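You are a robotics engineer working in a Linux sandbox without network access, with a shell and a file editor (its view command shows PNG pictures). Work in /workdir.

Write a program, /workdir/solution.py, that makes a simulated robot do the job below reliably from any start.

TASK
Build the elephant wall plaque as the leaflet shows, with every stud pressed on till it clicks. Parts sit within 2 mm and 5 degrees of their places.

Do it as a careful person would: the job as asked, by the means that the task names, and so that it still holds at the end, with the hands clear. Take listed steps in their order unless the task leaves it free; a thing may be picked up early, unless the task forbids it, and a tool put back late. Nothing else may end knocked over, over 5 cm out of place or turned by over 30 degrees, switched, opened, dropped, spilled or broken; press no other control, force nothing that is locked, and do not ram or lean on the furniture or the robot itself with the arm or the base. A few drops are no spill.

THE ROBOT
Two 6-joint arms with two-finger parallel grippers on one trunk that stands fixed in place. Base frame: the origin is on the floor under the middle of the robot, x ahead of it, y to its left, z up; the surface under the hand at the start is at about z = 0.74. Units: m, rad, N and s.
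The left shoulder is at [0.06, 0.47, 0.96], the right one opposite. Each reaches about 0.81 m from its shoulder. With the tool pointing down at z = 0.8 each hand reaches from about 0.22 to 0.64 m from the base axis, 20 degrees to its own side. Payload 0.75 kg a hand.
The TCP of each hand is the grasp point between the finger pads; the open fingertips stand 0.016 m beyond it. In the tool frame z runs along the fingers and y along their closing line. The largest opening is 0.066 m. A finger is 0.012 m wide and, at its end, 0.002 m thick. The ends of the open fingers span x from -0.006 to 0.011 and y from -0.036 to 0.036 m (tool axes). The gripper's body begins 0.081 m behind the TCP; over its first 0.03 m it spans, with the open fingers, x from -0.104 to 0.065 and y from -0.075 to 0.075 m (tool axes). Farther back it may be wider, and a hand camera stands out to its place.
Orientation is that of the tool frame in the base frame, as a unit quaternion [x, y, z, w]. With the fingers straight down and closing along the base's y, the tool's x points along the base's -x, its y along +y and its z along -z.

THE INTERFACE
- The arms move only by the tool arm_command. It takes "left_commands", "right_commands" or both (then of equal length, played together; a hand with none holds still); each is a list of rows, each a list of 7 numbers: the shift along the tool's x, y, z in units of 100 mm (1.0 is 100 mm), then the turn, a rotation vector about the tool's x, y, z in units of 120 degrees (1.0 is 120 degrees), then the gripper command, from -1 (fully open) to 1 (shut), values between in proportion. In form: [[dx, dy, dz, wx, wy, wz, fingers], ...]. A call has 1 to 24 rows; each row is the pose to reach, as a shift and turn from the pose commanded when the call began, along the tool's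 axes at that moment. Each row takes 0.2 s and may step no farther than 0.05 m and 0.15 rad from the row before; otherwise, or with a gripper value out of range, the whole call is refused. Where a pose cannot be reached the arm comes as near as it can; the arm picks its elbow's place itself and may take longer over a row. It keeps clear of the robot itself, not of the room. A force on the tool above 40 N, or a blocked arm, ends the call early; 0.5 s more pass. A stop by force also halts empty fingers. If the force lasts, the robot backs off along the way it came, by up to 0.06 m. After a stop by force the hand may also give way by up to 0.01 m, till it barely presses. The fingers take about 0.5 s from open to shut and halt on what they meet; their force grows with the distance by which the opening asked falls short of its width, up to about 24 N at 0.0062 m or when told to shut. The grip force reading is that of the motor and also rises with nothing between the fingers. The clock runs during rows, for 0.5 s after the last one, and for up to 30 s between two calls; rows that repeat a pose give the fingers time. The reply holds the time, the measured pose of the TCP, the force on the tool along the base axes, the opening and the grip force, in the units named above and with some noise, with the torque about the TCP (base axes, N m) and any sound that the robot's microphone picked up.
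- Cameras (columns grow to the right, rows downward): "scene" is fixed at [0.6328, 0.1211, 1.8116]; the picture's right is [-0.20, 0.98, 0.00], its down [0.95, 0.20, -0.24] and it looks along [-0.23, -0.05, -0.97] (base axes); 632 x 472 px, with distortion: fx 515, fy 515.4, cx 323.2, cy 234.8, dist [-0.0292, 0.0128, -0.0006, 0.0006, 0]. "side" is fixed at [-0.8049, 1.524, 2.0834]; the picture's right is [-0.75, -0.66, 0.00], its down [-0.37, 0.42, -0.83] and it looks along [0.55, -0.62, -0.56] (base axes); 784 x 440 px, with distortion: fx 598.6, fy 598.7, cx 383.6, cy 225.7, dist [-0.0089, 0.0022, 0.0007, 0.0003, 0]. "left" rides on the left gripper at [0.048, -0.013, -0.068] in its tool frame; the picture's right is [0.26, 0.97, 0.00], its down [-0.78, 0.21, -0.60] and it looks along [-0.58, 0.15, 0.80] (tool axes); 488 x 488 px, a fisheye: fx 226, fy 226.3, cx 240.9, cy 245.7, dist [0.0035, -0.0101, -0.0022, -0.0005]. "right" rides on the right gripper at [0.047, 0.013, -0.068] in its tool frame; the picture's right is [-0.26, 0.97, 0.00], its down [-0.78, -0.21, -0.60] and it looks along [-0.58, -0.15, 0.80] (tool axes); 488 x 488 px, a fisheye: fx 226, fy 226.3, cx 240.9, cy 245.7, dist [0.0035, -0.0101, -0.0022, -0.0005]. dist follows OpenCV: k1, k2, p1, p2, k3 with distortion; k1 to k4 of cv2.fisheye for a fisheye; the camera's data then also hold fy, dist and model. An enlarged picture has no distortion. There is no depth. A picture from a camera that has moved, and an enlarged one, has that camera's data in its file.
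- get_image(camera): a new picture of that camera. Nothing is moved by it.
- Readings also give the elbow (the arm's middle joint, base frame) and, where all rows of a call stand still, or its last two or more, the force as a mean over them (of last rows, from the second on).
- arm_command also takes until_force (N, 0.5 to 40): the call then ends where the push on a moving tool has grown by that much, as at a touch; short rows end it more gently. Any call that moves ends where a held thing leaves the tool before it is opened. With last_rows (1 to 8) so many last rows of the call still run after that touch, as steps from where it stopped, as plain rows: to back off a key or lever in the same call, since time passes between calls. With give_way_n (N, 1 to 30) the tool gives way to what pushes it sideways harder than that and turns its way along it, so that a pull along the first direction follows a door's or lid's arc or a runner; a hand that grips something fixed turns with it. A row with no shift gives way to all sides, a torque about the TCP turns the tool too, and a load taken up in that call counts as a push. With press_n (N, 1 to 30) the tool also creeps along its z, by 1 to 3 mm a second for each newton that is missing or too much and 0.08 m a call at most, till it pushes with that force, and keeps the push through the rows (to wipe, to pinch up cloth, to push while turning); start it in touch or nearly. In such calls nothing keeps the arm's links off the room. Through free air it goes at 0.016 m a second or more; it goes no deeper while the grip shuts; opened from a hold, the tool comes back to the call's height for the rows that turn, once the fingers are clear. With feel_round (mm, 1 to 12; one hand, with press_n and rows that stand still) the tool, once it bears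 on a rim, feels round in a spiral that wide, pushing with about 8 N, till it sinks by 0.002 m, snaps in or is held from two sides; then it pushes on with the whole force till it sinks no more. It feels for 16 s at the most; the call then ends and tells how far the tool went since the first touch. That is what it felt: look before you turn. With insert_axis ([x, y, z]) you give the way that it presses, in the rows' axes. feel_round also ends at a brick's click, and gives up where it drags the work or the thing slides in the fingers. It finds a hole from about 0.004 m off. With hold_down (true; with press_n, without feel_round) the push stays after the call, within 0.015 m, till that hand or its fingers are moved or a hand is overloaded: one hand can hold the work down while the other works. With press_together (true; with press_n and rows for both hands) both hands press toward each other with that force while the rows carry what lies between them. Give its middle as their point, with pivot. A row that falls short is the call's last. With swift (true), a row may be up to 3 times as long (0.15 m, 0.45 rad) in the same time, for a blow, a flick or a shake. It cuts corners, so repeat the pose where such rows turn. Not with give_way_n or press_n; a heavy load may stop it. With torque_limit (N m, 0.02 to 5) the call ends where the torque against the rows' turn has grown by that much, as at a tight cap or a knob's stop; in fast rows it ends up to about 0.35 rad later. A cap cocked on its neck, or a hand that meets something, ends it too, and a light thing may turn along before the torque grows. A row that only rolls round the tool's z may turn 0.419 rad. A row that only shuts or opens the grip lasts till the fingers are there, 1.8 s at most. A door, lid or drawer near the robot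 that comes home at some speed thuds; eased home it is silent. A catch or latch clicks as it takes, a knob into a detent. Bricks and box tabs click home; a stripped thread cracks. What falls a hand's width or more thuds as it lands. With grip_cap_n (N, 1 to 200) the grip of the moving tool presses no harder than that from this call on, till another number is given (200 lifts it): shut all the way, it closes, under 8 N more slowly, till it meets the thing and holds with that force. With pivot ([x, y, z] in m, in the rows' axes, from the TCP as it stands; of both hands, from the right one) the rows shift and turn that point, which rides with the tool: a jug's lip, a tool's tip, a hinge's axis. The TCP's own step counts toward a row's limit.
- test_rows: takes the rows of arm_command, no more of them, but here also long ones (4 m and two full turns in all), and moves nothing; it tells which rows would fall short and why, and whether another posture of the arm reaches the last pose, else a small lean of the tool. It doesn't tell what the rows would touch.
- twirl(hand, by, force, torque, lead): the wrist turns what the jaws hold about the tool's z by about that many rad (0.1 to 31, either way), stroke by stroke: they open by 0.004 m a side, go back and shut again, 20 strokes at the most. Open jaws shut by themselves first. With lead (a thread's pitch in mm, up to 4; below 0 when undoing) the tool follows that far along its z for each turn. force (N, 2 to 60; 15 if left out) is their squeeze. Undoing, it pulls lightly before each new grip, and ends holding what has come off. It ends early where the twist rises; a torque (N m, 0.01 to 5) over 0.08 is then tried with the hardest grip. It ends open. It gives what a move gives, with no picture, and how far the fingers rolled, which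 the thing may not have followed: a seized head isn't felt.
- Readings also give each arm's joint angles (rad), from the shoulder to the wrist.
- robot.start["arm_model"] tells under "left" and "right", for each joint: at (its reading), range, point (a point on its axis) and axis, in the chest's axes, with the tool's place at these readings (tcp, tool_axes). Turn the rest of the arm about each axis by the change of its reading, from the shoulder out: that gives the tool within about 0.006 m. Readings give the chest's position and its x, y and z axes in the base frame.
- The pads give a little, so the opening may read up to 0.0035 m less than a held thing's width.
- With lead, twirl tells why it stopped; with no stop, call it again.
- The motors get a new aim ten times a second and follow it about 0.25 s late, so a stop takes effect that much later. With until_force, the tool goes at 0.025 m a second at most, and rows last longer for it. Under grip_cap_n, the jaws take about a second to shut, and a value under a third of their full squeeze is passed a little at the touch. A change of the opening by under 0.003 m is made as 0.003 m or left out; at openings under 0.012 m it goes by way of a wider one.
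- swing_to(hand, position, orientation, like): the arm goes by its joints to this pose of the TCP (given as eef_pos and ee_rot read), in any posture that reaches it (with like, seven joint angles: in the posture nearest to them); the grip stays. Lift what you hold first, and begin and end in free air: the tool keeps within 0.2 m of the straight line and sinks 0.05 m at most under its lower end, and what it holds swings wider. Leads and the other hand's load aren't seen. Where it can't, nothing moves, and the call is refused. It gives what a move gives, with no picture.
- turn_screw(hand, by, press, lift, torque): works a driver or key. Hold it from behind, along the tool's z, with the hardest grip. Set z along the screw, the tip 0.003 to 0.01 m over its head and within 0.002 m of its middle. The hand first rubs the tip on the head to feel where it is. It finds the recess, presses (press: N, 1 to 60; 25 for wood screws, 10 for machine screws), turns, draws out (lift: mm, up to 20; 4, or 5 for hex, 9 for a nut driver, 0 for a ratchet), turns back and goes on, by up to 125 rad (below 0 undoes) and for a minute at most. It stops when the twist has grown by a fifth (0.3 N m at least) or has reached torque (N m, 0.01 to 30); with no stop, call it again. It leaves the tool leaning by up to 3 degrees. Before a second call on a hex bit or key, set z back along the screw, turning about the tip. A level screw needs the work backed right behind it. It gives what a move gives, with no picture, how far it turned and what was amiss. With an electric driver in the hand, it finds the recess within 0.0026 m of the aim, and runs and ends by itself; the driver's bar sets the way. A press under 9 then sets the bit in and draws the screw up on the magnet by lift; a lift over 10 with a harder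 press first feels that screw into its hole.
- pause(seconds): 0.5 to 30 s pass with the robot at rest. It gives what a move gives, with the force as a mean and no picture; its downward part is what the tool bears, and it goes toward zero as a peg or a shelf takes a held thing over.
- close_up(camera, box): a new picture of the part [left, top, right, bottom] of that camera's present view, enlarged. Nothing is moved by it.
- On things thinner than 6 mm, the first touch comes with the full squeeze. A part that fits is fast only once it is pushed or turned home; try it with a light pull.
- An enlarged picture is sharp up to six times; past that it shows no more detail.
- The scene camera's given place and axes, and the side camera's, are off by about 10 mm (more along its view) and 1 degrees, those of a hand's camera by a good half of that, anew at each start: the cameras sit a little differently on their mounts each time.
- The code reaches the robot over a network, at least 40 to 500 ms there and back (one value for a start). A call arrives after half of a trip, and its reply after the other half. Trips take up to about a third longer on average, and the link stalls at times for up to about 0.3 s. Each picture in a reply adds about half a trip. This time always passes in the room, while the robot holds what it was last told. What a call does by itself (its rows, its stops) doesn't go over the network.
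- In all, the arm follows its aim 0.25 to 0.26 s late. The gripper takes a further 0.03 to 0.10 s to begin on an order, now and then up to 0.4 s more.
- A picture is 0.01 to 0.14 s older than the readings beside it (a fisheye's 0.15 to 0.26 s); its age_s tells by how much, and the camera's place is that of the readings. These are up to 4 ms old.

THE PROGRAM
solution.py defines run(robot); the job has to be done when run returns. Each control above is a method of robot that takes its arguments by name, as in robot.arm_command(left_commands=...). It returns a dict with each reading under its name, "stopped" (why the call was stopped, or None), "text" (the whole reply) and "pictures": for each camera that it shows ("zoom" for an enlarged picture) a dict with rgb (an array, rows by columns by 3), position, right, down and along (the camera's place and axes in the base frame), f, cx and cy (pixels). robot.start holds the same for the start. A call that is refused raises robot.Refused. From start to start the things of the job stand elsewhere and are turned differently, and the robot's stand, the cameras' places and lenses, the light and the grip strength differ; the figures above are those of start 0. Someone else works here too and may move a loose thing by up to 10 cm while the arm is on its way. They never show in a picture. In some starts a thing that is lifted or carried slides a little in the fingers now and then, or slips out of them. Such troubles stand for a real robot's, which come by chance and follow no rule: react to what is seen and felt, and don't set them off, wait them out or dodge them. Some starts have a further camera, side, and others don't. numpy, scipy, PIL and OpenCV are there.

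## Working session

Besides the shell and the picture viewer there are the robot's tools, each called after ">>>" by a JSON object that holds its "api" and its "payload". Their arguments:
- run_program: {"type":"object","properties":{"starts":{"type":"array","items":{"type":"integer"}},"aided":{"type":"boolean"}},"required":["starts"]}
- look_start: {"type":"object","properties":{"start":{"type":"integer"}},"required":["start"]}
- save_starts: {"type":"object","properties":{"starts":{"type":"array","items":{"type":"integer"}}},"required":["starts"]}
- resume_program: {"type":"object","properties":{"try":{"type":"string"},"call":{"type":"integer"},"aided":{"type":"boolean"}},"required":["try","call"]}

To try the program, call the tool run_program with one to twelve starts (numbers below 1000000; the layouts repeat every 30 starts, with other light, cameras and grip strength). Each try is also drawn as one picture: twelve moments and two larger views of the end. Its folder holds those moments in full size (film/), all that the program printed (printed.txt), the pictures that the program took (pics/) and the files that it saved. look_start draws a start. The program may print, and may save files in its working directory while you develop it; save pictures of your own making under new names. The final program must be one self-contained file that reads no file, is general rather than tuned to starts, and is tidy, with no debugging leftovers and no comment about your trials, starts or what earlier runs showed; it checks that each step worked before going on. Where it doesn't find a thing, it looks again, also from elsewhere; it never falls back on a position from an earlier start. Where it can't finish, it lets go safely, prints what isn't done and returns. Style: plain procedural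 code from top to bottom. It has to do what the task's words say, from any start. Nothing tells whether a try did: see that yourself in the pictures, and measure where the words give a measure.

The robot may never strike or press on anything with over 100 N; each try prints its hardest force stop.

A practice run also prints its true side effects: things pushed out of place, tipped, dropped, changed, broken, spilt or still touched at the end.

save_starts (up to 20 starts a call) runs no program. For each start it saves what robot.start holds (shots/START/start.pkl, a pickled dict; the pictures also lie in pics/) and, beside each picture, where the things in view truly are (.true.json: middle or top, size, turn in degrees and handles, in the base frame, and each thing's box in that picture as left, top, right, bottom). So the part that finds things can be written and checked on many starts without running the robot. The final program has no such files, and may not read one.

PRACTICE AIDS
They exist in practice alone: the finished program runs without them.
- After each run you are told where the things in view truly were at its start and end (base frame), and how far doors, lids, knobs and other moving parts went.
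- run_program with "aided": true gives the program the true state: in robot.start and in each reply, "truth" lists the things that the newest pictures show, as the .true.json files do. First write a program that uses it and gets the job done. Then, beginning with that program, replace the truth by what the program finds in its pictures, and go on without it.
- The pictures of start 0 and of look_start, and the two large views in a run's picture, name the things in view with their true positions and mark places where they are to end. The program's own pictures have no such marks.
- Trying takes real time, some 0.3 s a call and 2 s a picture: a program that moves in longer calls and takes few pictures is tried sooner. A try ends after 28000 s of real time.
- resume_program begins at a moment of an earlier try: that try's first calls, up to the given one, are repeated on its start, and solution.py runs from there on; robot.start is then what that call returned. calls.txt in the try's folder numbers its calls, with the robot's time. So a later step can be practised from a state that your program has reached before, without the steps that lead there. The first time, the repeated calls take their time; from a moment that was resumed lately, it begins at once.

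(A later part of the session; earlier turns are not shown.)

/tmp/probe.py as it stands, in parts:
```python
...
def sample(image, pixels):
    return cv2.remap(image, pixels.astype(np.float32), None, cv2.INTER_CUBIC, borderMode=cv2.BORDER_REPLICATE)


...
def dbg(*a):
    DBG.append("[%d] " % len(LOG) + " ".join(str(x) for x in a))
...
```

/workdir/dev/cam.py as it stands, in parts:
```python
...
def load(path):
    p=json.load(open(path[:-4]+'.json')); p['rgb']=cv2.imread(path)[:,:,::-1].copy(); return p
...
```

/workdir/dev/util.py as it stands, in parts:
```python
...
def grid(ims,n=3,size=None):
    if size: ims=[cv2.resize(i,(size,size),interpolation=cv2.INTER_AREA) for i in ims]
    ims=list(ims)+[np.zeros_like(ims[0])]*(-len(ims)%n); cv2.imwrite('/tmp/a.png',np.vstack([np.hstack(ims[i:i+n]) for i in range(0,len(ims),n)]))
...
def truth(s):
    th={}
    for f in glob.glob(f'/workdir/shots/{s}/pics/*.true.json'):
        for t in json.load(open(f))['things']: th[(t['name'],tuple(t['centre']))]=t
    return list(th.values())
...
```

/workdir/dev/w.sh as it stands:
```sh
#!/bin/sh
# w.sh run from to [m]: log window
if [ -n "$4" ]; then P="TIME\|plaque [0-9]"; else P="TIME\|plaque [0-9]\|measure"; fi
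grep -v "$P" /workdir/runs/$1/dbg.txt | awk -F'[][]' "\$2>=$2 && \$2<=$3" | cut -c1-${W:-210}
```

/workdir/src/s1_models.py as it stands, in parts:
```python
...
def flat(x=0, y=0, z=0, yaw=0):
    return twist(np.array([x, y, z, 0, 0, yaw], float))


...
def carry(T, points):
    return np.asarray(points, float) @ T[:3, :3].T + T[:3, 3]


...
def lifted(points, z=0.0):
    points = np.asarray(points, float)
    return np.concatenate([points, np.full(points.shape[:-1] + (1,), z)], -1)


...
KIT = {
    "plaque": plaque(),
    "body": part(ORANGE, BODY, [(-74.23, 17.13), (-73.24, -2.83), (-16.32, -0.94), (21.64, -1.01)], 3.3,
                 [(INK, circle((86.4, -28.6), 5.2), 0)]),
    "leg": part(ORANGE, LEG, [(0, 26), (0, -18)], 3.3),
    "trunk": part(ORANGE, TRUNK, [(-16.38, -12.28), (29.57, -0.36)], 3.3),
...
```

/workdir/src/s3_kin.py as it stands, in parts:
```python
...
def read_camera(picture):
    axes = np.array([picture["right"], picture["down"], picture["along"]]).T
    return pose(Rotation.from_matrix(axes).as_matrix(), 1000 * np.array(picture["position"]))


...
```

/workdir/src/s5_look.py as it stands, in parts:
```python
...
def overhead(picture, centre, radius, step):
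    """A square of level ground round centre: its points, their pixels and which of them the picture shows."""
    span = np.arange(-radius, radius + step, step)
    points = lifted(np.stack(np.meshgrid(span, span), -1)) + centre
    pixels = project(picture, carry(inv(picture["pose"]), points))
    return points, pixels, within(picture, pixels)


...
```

```bash
cd /workdir/dev && W=330 sh w.sh 028_start19 60 200; echo; W=200 sh w.sh 028_start9 60 240 | grep -v "lined\|sink"; grep "plaque" ../runs/028_start9/dbg.txt | cut -c1-100 | head -8
```

```text
[76] drag [60.  0. -0.]23 [60. -0. -0.]25 [59. -0.  0.]24 [57. -0.  1.]15 [57. -0.  1.]14 [57. -0.  1.]14 [47. -0.  1.]8 [41. -1.  1.]5 [39. -1.  1.]8 [34. -0.  0.]5 [30. -0.  1.]7 [24.  0. -0.]4 [20.  0.  0.]4 [17. -0.  1.]5 [11. -0.  0.]4 [ 9. -0.  1.]4 [ 3. -0. -0.]3 [ 1. -0. -0.]4
[82] drag [-12.   0.  -0.]4 [-13.   0.   0.]2 [-13.   0.   0.]4 [-11.   0.   0.]2 [-6.  0. -0.]3 [-4.  1. -0.]4 [-2.  1. -1.]4
[88] look round [297.36 451.13 748.73] bod0.82 leg0.68 leg0.51
[88] PLAN body left 0.5 -9.0 final at [-43.   1.] 4
[100] sink s229 16.6/2.0/1 12.9/1.6/3 12.5/1.0/3 6.1/0.4/4 -0.2/1.0/4
[101] picked body left -0.2 width 54.0/54.8
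[113] lined up [ 0.6  1.2 44.3  0.2  0.1 -0.1]
[127] sink s449 44.4/1.4/2 41.8/3.1/1 41.9/4.2/1 41.0/3.2/0 39.5/2.1/-1 37.4/0.7/-1 37.4/0.8/-1 37.4/1.0/-1 37.4/1.1/-2 37.4/1.0/-0 37.5/1.1/1 36.8/0.2/1 35.3/0.5/3 33.5/0.8/4 29.7/1.4/10
[128] wriggle [-0.5   0.78 -0.42] 4.5
[138] sink s450 29.3/0.8/4 29.3/0.8/5 29.3/0.9/6 29.3/0.8/5 29.3/0.7/5 29.2/0.9/6 29.2/0.9/7 29.2/0.9/6 29.1/0.9/6 29.1/0.9/7 28.9/0.8/10
[142] STUCK [37.06 36.72 26.67 19.96] [ 1.7 -0.1 23.6  0.5 10.2 -0.1]
[146] lined up [ 2.8  0.5 26.2 -1.5 15.1 -0.7]
[150] TROUBLE the body has slipped
[160] sink s361 16.3/2.5/4 9.2/2.2/3 4.0/1.4/4 0.7/1.3/7 0.8/1.2/7
[165] PLAN body left 0.4 0.0 final at [-38.   1.] -176
[177] sink s340 17.4/1.8/3 12.3/0.3/3 5.2/0.5/3 -0.2/0.6/3
[178] picked body left -0.2 width 54.0/54.8
[190] lined up [ 0.4  2.5 46.4  0.5 -0.2  0. ]

[68] flip 5285 4412
[68] calibrate right 8 [ 0.6  0.4 -0.5  0.8  0.1  0.2] [6.2 0.9 6.4] [3.7 5.1 1.4]
[70] survey right 200 leg0.79 leg0.77 bod0.76
[70] PLAN body left inf -25.0 final at [-64.   2.] 178
[97] drag [60.  0. -0.]7 [60. -0. -0.]8 [58. -0.  1.]6 [56. -1.  0.]4 [52. -1.  0.]4 [47. -0.  0.]3 [44. -0.  0.]2 [40. -0.  0.]3 [36. -1. -0.]2 [32.  0.  0.]3 [28. -0.  0.]4 [25. -1.  0.]3 [20. -1. -
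[103] drag [-12.   0.  -0.]4 [-12.   0.   0.]1 [-12.   0.   1.]-2 [-9.  1.  0.]0 [-5.  1. -0.]-0 [-4.  1. -0.]2 [-1.  1. -1.]3
[108] look round [281.35 514.68 750.21] bod0.79 leg0.79 leg0.77
[108] PLAN body left 5.5 0.0 final at [-46.   0.] 4
[118] picked body left 0.8 width 53.8/54.1
[151] CHECK body [0.19 0.36 0.22 0.13] [0.39 0.34 0.17 0.19]
[151] PLAN leg right 4.4 -25.0 final at [ 0. 18.] -89
[167] picked leg left 0.5 width 21.6/22.4
[190] CHECK leg [0.21 0.13] [0.48 0.48]
[190] PLAN leg right 3.1 -25.0 final at [ 0. 18.] -89
[206] picked leg left -0.9 width 21.6/22.4
[238] CHECK leg [0.18 0.07] [0.04 0.14]
[4] seek plaque [877, 737, 737, 123, 113, 94]
[25] seek plaque [591, 587, 115]
[125] plaque 465 0.69 [-0.1 -0.3 -0.1 -0.  -0.   0. ] sd [0.13 0.18 0.1 ]
[129] plaque 503 0.72 [ 0.2  0.1  0.  -0.   0.  -0. ] sd [0.13 0.1  0.09]
[150] plaque 485 0.71 [-0.   0.1 -0.1  0.   0.   0. ] sd [0.12 0.14 0.08]
[173] plaque 603 0.59 [ 0.   0.7  0.2  0.  -0.1  0. ] sd [0.17 0.12 0.12]
[176] plaque 622 0.59 [-0.1 -0.2  0.  -0.  -0.  -0. ] sd [0.11 0.07 0.09]
[189] plaque 681 0.65 [ 0.1 -0.2  0.2 -0.  -0.   0. ] sd [0.12 0.08 0.1 ]
```

```bash
cd /workdir/dev && W=230 sh w.sh 028_start14 60 300 | grep -v "lined"
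```

```text
[68] flip 5467 4792
[68] calibrate right 7 [-0.   0.5  0.2 -2.4  1.5 -4.3] [-0.8 -1.1 -8.6] [-7.8  0.5 -0.7]
[70] survey right 200 bod0.86 leg0.75 leg0.40
[70] PLAN body left 18.7 9.0 final at [-40.   1.] -176
[75] TROUBLE the body isn't where it was
[81] look round [243.6  476.41 749.29] bod0.84 leg0.75 leg0.40
[81] PLAN body left 1.1 -9.0 final at [-43.   1.] 4
[91] sink s233 15.7/1.0/4 11.5/0.4/4 6.8/1.0/4 4.6/3.1/30
[91] TROUBLE the fingers don't get down beside the body
[97] look round [265.43 499.51 749.29] bod0.84 leg0.75 leg0.40
[97] PLAN body left 1.9 -25.0 final at [-52.  -0.] 4
[108] sink s267 17.9/1.4/2 12.3/0.6/4 6.0/0.6/4 -1.3/0.3/3
[109] picked body left -1.3 width 54.1/54.1
[136] sink s499 43.6/0.7/2 40.5/1.5/2 40.2/2.2/1 40.1/2.7/2 38.7/2.4/1 37.3/1.1/0 36.4/0.5/0 35.2/0.3/0 33.9/0.2/2 27.8/0.3/3 24.8/0.5/5 21.3/0.7/4 14.1/0.8/4 7.7/0.8/3 0.4/0.5/3
[142] CHECK body [0.46 0.5  0.47 0.45] [0.35 0.34 0.4  0.44]
[142] PLAN leg right 4.1 -17.0 [-132.   88.   10.    0.    0.  120.] at [0. 9.] -89
[156] sink s464 16.1/2.7/2 10.8/2.7/3 8.6/1.8/2 8.6/1.5/3 8.3/0.7/2 6.0/0.1/4 1.3/0.1/4 -2.4/0.8/3
[157] picked leg left -2.4 width 21.1/21.7
[166] sink s527 13.7/2.0/2 5.4/1.6/3 0.6/1.4/5
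[169] PLAN leg left 0.5 -9.0 final at [0. 7.] -89
[182] sink s498 18.6/1.7/2 14.8/4.3/3 13.4/4.6/3 9.4/0.9/2 8.4/1.3/4 4.1/1.5/2 0.1/1.1/4
[183] picked leg left 0.1 width 21.1/21.7
[198] sink s462 26.2/1.4/2 18.5/0.9/2 18.3/0.9/3 17.5/0.3/3 15.6/0.4/4 15.1/0.5/8
[199] wriggle [-4.88  3.43 -6.06] -0.6
[202] sink s466 9.1/5.8/-1 9.0/5.9/3 6.9/5.3/2 0.3/5.2/6
[207] CHECK leg [ 0.09 -0.28] [0.27 0.24]
[207] PLAN leg left 12.6 -25.0 [-117.3   88.    10.     0.     0.    90. ] at [ -3. -40.] 78
[211] TROUBLE the leg isn't where it was
[224] look round [638.45 257.57 749.83] 
[227] survey left 200 
[229] survey left 340 
[231] survey left 480 
[235] survey right 200 
[237] survey right 340 leg0.77 leg0.76 leg0.69
[237] PLAN leg right 3.9 -17.0 [-132.   88.   10.    0.    0.  120.] at [0. 9.] -89
[248] sink s419 13.7/1.8/3 13.5/1.8/0 13.0/1.0/0 7.9/1.7/3 1.3/0.8/2 -1.6/0.8/3
[249] picked leg left -1.6 width 21.1/21.7
[259] sink s529 13.2/2.1/2 8.5/2.7/3 4.6/0.7/4 0.1/0.6/5
[262] PLAN leg left 0.2 -9.0 final at [0. 7.] -89
[272] sink s498 15.1/0.7/2 10.6/1.4/3 6.2/1.1/3 0.6/1.1/3
[273] picked leg left 0.6 width 21.1/21.7
[294] sink s435 24.4/1.6/3 20.5/1.2/3 18.5/1.6/3 17.5/1.8/2 17.4/1.8/3 16.0/1.6/2 15.7/1.4/2 15.4/0.7/2 12.8/0.6/2 7.8/0.7/5 3.9/1.0/4 -0.0/1.0/6
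[299] CHECK leg [ 0.15 -0.21] [0.16 0.46]
```

```bash
cd /workdir/dev && W=330 sh w.sh 028_start19 50 60;  W=330 sh w.sh 028_start9 71 85; python - <<'E'
import glob,re,collections
M=collections.defaultdict(list)
for f in sorted(glob.glob('../runs/02[34]*/dbg.txt')):
    l=[l for l in open(f) if '] survey' in l and int(l[1:l.index(']')])<130][-1]
    d=collections.defaultdict(list)
    for k,v in re.findall(r'([a-z]{3})(\d\.\d\d)',l): d[k].append(float(v))
    print(f[8:19],{k:(len(v),min(v)) if len(v)>1 else v[0] for k,v in d.items()})
E
```

```text
[59] sink s249 15.9/2.3/3 8.9/1.5/3 8.4/0.7/3 2.2/0.4/6 2.0/0.3/23
[80] sink s264 16.1/1.0/3 8.5/1.7/2 7.9/1.2/3 7.6/0.4/3 1.8/0.2/7
023_start1/ {'how': 0.86, 'tru': 0.85, 'hea': 0.81, 'bod': 0.77, 'clo': 0.76, 'leg': (4, 0.74), 'ear': 0.72, 'yel': (4, 0.67), 'mir': (5, 0.46), 'bla': 0.87}
023_start13 {'tru': 0.88, 'how': 0.83, 'hea': 0.81, 'leg': (4, 0.73), 'ear': 0.65, 'bod': 0.61, 'yel': (4, 0.64), 'clo': 0.53, 'mir': (5, 0.46), 'bla': 0.86}
023_start3/ {'tru': 0.85, 'how': 0.84, 'clo': 0.83, 'bod': 0.81, 'hea': 0.8, 'ear': 0.75, 'leg': (4, 0.73), 'yel': (4, 0.7), 'mir': (5, 0.49), 'bla': 0.89}
023_start5/ {'how': 0.85, 'ear': 0.82, 'tru': 0.77, 'leg': (4, 0.68), 'hea': 0.73, 'clo': 0.65, 'yel': (4, 0.49), 'bod': 0.51, 'mir': (5, 0.47), 'bla': 0.91}
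024_start16 {'how': 0.86, 'tru': 0.84, 'clo': 0.8, 'hea': 0.8, 'leg': (4, 0.72), 'bod': 0.75, 'ear': 0.72, 'yel': (4, 0.54), 'mir': (5, 0.4), 'bla': 0.91}
024_start17 {'how': 0.81, 'tru': 0.79, 'bod': 0.79, 'ear': 0.76, 'leg': (4, 0.71), 'hea': 0.68, 'clo': 0.68, 'yel': (4, 0.67), 'mir': (5, 0.53), 'bla': 0.88}
024_start18 {'tru': 0.84, 'ear': 0.84, 'how': 0.83, 'hea': 0.78, 'leg': (4, 0.69), 'clo': 0.67, 'bod': 0.58, 'yel': (4, 0.44), 'mir': (5, 0.49), 'bla': 0.9}
024_start4/ {'how': 0.81, 'ear': 0.81, 'tru': 0.79, 'hea': 0.78, 'bod': 0.75, 'leg': (4, 0.72), 'yel': (4, 0.64), 'mir': (5, 0.48), 'bla': 0.84}
024_start5/ {'how': 0.85, 'ear': 0.82, 'tru': 0.77, 'leg': (4, 0.69), 'hea': 0.74, 'clo': 0.64, 'yel': (4, 0.48), 'bod': 0.5, 'mir': (5, 0.47), 'bla': 0.91}
024_start6/ {'leg': (4, 0.74), 'tru': 0.85, 'how': 0.85, 'ear': 0.84, 'hea': 0.81, 'bod': 0.8, 'clo': 0.78, 'yel': (4, 0.75), 'mir': (5, 0.53), 'bla': 0.89}
024_start7/ {'how': 0.81, 'ear': 0.8, 'tru': 0.77, 'leg': (4, 0.7), 'hea': 0.71, 'bod': 0.68, 'yel': (4, 0.74), 'mir': (5, 0.46), 'clo': 0.34, 'bla': 0.89}
024_start8/ {'ear': 0.86, 'tru': 0.86, 'hea': 0.83, 'how': 0.8, 'bod': 0.8, 'leg': (4, 0.76), 'clo': 0.65, 'yel': (4, 0.6), 'mir': (5, 0.51), 'bla': 0.76}
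```

```bash
cd /workdir/dev && cat > b6.py <<'E'
from util import *
ims=[]
for s in range(20):
    tr=truth(s); pl=[t for t in tr if 'plaque' in t['name']][0]; P=flat(*(np.array(pl['centre'][:2])*1000),753,np.radians(pl['yaw']))
    far=carry(P,lifted(KIT['plaque']['line']))[:,0].max()
    print(s,P[:2,3].round(),round(far),[(t['name'].split()[-1],np.round(np.array(t['centre'][:2])*1000-[far,P[1,3]]).astype(int).tolist()) for t in tr if t['centre'][0]*1000>far-15])
    if s in (0,2,4,7,9,14,16,18):
        st=pickle.load(open(f'../shots/{s}/start.pkl','rb')); p=dict(st['pictures']['scene']); p['pose']=read_camera(p)
        pts,px,sh=overhead(p,(560,P[1,3],740),450,3.0); im=sample(p['rgb'],px)[:,:,::-1].copy()
        cv2.rectangle(im,(int((far+15-110)/3),150-60),(299,150+60),(0,0,255)); ims.append(im[:300,:300])
grid(ims,4)
E
python b6.py
```

```text
0 [438. 108.] 545 [('cloth', [59, 383])]
1 [391. 117.] 523 [('howdah', [30, -249]), ('cloth', [8, 366]), ('ear', [168, 260]), ('stud', [-8, -326])]
2 [352.  57.] 469 [('howdah', [23, -252]), ('cloth', [2, 336]), ('ear', [138, 257])]
3 [397.  86.] 514 [('cloth', [-12, 290]), ('ear', [143, 306])]
4 [473. 103.] 590 [('cloth', [86, 282])]
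5 [470. 121.] 613 [('howdah', [-4, -235]), ('cloth', [133, 349])]
6 [371. 124.] 510 [('howdah', [-2, -256]), ('ear', [0, 282])]
7 [476. 110.] 633 [('cloth', [76, 242])]
8 [426. 100.] 540 [('cloth', [109, 325])]
9 [360. 166.] 513 [('cloth', [72, 327])]
10 [442.   6.] 566 [('ear', [93, 343])]
11 [352.  55.] 478 [('howdah', [23, -279]), ('cloth', [-4, 376]), ('ear', [148, 355])]
12 [386.  53.] 555 [('cloth', [82, 290]), ('ear', [90, 403])]
13 [461. 124.] 593 [('cloth', [43, 376])]
14 [390. 177.] 516 [('cloth', [72, 254])]
15 [409.  81.] 521 [('cloth', [137, 306])]
16 [501.  37.] 659 [('ear', [45, 313])]
17 [473.  67.] 608 [('howdah', [0, -249])]
18 [469.  57.] 581 [('howdah', [8, -224]), ('cloth', [149, 310]), ('ear', [23, 313]), ('stud', [-6, -307])]
19 [366. 116.] 492 [('cloth', [48, 304])]
```

View /tmp/a.png

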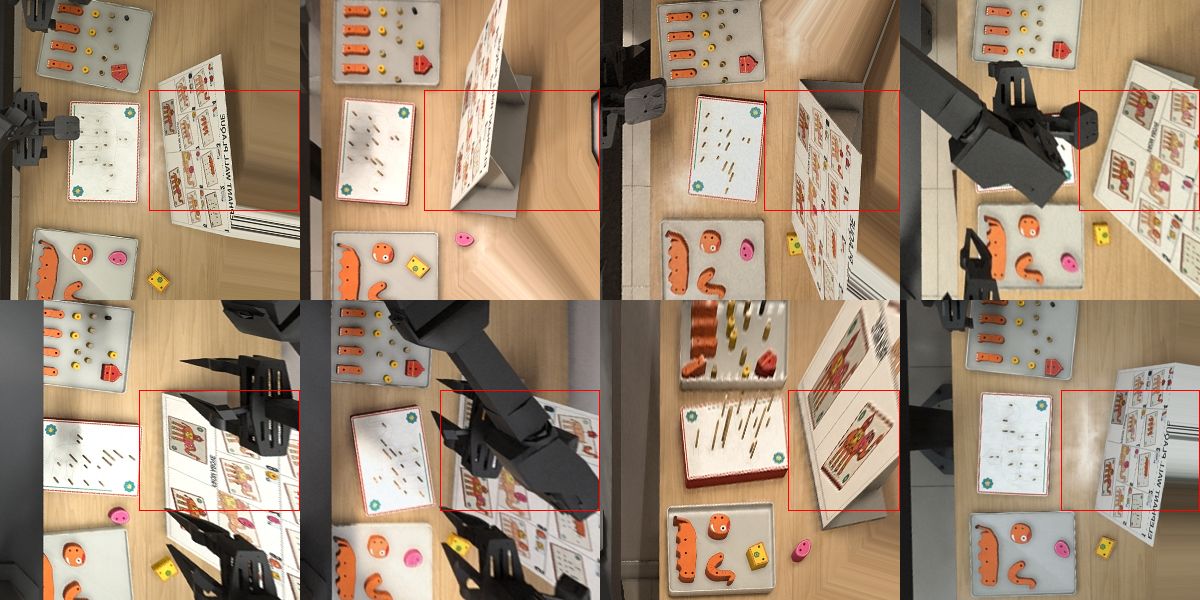

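```bash
cd /workdir; ls; wc -l src/*.py; cat src/s0_head.py src/s4_move.py
```

```text
__pycache__
dev
pics
runs
shots
solution.py
src
start0
   11 src/s0_head.py
  221 src/s1_models.py
  216 src/s2_vision.py
  124 src/s3_kin.py
  224 src/s4_move.py
  338 src/s5_look.py
  156 src/s6_plan.py
  394 src/s7_work.py
   50 src/s9_run.py
 1734 total
"""Builds the elephant wall plaque: ten flat parts go over the pins, then ten studs are pressed on.

Lengths are in mm and poses are 4 x 4 matrices.  Every thing has its own frame on its top face, z up.
The hand cameras measure each thing by its printed marks, and the hand is steered by what they see.
"""
import cv2
import numpy as np
from numpy.linalg import inv, norm
from scipy.optimize import least_squares
from scipy.spatial.transform import Rotation



# ---------------------------------------------------------------- moving

ARMS = {}       # for each hand: its chain as told and as calibrated, its camera, its readings and its last command
SHUNNED = {}    # for a kind of thing and a hand: an added cost for each grasp, after a trouble
WORK = {
    "plaque": None,             # its pose
    "loose": [],                # the things that are yet to be fitted
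    "fitted": [],               # kinds and their places on the plaque
    "clicks": 0,                # how many were heard
    "doubt": None,              # a place that needs another look
    "tried": [],                # places where the held thing couldn't be laid down
}


def set_up(robot):
    for hand in ("left", "right"):
        chain = read_chain(robot.start, hand)
        mount = inv(read_tool(robot.start, hand)) @ read_camera(robot.start["pictures"][hand])
        ARMS[hand] = {"hand": hand, "told": chain, "true": chain, "mount": mount, "camera": mount,
                      "lens": robot.start["pictures"][hand], "opening": 66, "way": np.zeros(6), "load": None, "thing": None}
    note(robot.start)
    for arm in ARMS.values():
        arm["aim"] = arm["q"] + sag(arm, arm["q"])[0]
    for model in KIT.values():
        if "marks" in model:
            prepare(model)


def note(reply):
    """Keeps a reply's readings.  The joint angles are coarse, so the tool's pose is blended into them."""
    for hand, arm in ARMS.items():
        q = np.array(reply[hand + "_joint angles"])[JOINTS]
        T, jacobian = forward(arm["told"], q)
        weights = 0.0007 / np.repeat([0.1, 0.0008], 3)
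        rows, misses = jacobian * weights[:, None], gap(T, read_tool(reply, hand)) * weights
        arm["q"] = q + np.linalg.solve(rows.T @ rows + np.eye(6), rows.T @ misses)
        arm["width"], arm["push"] = 1000 * reply[hand + "_gripper_width"], reply[hand + "_ft_force"][2]
    WORK["clicks"] += any(sound in str(reply.get("heard", "")) for sound in ("snap", "click"))
    if reply.get("heard"): dbg("HEARD", reply["heard"])  #D


def tool(arm):
    return forward(arm["true"], arm["q"])[0]


def sag(arm, q):
    """How far each joint's command has to lie beyond q for the arm's weight, and how far for its friction."""
    lever = -forward(arm["told"], q)[1][2, 1] / 500
    return (np.array([0, 9.8 - 29.4 * lever, -9, 0, 0, 0]) / 1000,
            np.array([5.5, 15.2 * lever - 2.8, 7, 2, 2.5, 4.5]) / 1000)


def play(robot, arm, aims):
    """Sends joint commands as rows, split where a step would be too long.  Returns the last reply."""
    path = [arm["aim"]]
    for aim in aims:
        step = gap(forward(arm["told"], path[-1])[0], forward(arm["told"], aim)[0])
        path += list(np.linspace(path[-1], aim, int(max(norm(step[:3]) / 42, norm(step[3:]) / 0.135)) + 2)[1:])
    for first in range(1, len(path), 24):
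        base = inv(forward(arm["told"], arm["aim"])[0])
        steps = [untwist(base @ forward(arm["told"], aim)[0]) for aim in path[first:first + 24]]
        rows = [np.round(np.r_[v[:3] / 100, v[3:] / np.radians(120), 1 - arm["opening"] / 33], 5).tolist() for v in steps]
        reply = robot.arm_command(**{arm["hand"] + "_commands": rows})
        note(reply)
        arm["aim"] = arm["q"] if reply["stopped"] else path[first:first + 24][-1]
        if any("out of reach" in key for key in reply):
            arm["aim"], reply = arm["q"] + sag(arm, arm["q"])[0], dict(reply, stopped="it is out of reach")
        if reply["stopped"]:
            dbg("STOPPED", reply["stopped"])  #D
            break
    return reply


def move(robot, arm, *goals, rest=3):
    """Takes the tool along straight lines through these poses, and lets it come to rest."""
    path, aims = [arm["q"]], []
    for goal in goals:
        path += line(arm["true"], path[-1], goal)
    for before, q in zip(path, path[1:]):
        arm["way"] = np.clip(arm["way"] + (q - before) / 0.002, -1, 1)
        weight, friction = sag(arm, q)
        aims.append(q + weight + arm["way"] * friction)
    stopped = play(robot, arm, aims + aims[-1:] * rest)["stopped"]
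    if stopped or np.abs(arm["q"] - path[-1]).max() > 0.3:
        raise RuntimeError(f"the {arm['hand']} arm didn't get to its goal ({stopped or 'it went astray'})")
    if rest:
        weight, friction = sag(arm, arm["q"])
        slack = np.clip(arm["aim"] - arm["q"] - weight, -friction - 0.008, friction + 0.008)
        arm["aim"] = arm["q"] + weight + 0.6 * slack + 0.4 * arm["way"] * friction


def nudge(robot, arm, shift):
    """Shifts the command without any turn, which the arm follows most truly."""
    count = int(norm(shift) / 8) + 1
    start = forward(arm["told"], arm["aim"])[0]
    shift = start[:3, :3] @ forward(arm["true"], arm["aim"])[0][:3, :3].T @ shift
    aims = [solve(arm["told"], flat(*shift * (k + 1) / count) @ start, arm["aim"]) for k in range(count)]
    return play(robot, arm, aims + aims[-1:])


def ease(robot, arm):
    """Takes the push off whatever the tool bears on."""
    play(robot, arm, [arm["q"] + sag(arm, arm["q"])[0]] * 2)


def grip(robot, arm, opening):
    arm["opening"] = np.clip(opening, 0, 66)
    return play(robot, arm, [arm["aim"]] * 3)


def sink(robot, arm, goal, point, gates, room, force=7, skid=np.inf):
    """Lowers the tool to goal, or till the push reads force (N) or makes it skid.  Returns the height that is left.

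    It steers a point that rides with the tool.  A gate is a height at which something could be met;
    there the point has to be in line to within room."""
    waited = 0
    for _ in range(36):
        T, jacobian = forward(arm["true"], arm["q"])
        miss = carry(goal, point) - carry(T, point)
        height, miss = -miss[2], miss * [1, 1, 0]
        TRACE.append("%.1f/%.1f/%.0f" % (height, norm(miss), arm["push"]))  #D
        if height < 0.7 or arm["push"] > force + max(0, stretch(arm["true"], T) - 520) / 25:
            break
        if arm["push"] > 5.5 and norm(miss) > skid and height < max(gates):
            break
        gate = max([gate for gate in gates if gate < height + 1], default=None)
        if gate is None:
            drop = min(height + 0.3, 7 if arm["push"] < 5 else 3)
        elif height > gate + 5:
            drop = min(height - gate - 3.5, 7)
        elif norm(miss) > room and waited < 9:
            drop, waited = 0.4 * (height > gate + 1.6), waited + 1
        else:
            drop = min(max(height - gate, 0) + 3, height + 0.3)
        if gates and height < max(gates) - 2:
            miss = miss * max(0, 1 - 0.4 / (norm(miss) + 1e-9))
        across = jacobian[:3, 0] / norm(jacobian[:3, 0])
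        shift = np.clip(0.45 * miss, -3, 3) - [0, 0, drop]
        if abs(miss @ across) > 0.25:
            way = np.sign(miss @ across)
            shift += (way - arm["way"][0]) * 0.0039 * jacobian[:3, 0]
            arm["way"][0] = way
        if nudge(robot, arm, shift)["stopped"]:
            raise RuntimeError(f"the {arm['hand']} arm was stopped on its way down")
    dbg("sink s%.0f" % stretch(arm["true"], tool(arm)), " ".join(TRACE)); TRACE.clear()  #D
    return height


def bearing_on(arm, point, forces):
    """How far beyond its place each soft joint has to be commanded for these forces at a point of the tool."""
    T, jacobian = forward(arm["true"], arm["q"])
    return np.asarray(forces) @ (jacobian[:3] + np.cross(jacobian[3:].T, T[:3, :3] @ point).T) / STIFFNESS


def wriggle(robot, arm, point):
    """Bears lightly on a point of the tool and leans to all sides, so that a hole slips over its pin's bevel."""
    slack = arm["q"] + sag(arm, arm["q"])[0]
    leans = np.vstack([circle((0, 0), 1.6, 14), np.zeros((2, 2))])
    before = carry(tool(arm), point)  #D
    play(robot, arm, list(slack + bearing_on(arm, point, lifted(leans, -10))))
    dbg("wriggle", carry(tool(arm), point) - before, arm["push"])  #D


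def press(robot, arm, point, force, depth):
    """Pushes a point of the tool straight down, harder each time, till a click, this force (N) or this depth."""
    clicks, start, slack, sunk = WORK["clicks"], tool(arm), arm["aim"] - arm["q"], 0
    for push in np.arange(4, force + 8, 4):
        aim = solve(arm["true"], raised(start, -sunk), arm["q"]) + slack + bearing_on(arm, point, (0, 0, -push))
        reply = play(robot, arm, [aim] * 2)
        sunk = carry(start, point)[2] - carry(tool(arm), point)[2]
        TRACE.append("%.1f(%.1f,%.1f)%.0fN" % (sunk, *(carry(tool(arm), point) - carry(start, point))[:2], arm["push"]))  #D
        if reply["stopped"] or WORK["clicks"] > clicks or arm["push"] > force or sunk > depth:
            break
    dbg("press", " ".join(TRACE)); TRACE.clear()  #D
    ease(robot, arm)


def drag(robot, arm, distance):
    """Moves the tool level along x in small steps, with whatever it bears on."""
    goal = flat(distance, 0, -0.3) @ tool(arm)
    for _ in range(24):
        miss = gap(tool(arm), goal)[:3]
        TRACE.append("%s%.0f" % (miss.round(), arm["push"]))  #D
        if miss[0] * np.sign(distance) < 2 or nudge(robot, arm, np.clip(0.7 * miss, -4, 4))["stopped"]:
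            break
    dbg("drag", " ".join(TRACE)); TRACE.clear()  #D


def travel(robot, arm, goal, rest=3):
    """Goes up, across and down to goal.  A wide turn is made over the near half of the table."""
    start, stops = tool(arm), []
    wide = norm(gap(start, goal)[3:]) > 0.5
    for T in (start, goal):
        T = raised(T, max(0, WORK["plaque"][2, 3] + 62 - carry(T, TIP)[2]))
        stops.append([T, flat(x=(np.clip(T[0, 3], 285, WORK["plaque"][0, 3] - 20) - T[0, 3]) * wide) @ T])
    way = [start] + stops[0] + stops[1][::-1] + [goal]
    move(robot, arm, *[T for before, T in zip(way, way[1:]) if T is goal or norm(gap(before, T)) > 2], rest=rest)


def flipped(arm):
    return arm["q"][4] < 0 or abs(arm["q"][3]) > 2 or tool(arm)[2, 2] > -0.4


def park(robot, arm):
    """Takes a hand up and back to its own side, out of the other's way.  A wrist that has flipped is swung back."""
    home = leaning(arm["told"]["points"][1] * [1, 0.9, 0] + [240, 0, 950])
    if flipped(arm):
        nudge(robot, arm, np.array([0, 0, 100]))
        note(robot.swing_to(hand=arm["hand"], position=(home[:3, 3] / 1000).tolist(), orientation=[0, 1, 0, 0],
                            like=np.insert(posture(arm["told"], home), 2, 0).tolist()))
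        arm["aim"] = posture(arm["told"], home)
    elif norm(gap(tool(arm), home)[:3]) > 30:
        if WORK["plaque"] is None:
            move(robot, arm, home, rest=0)
        else:
            travel(robot, arm, home, rest=0)


def take_turn(robot, arm):
    for other in ARMS.values():
        if other is not arm:
            park(robot, other)
```

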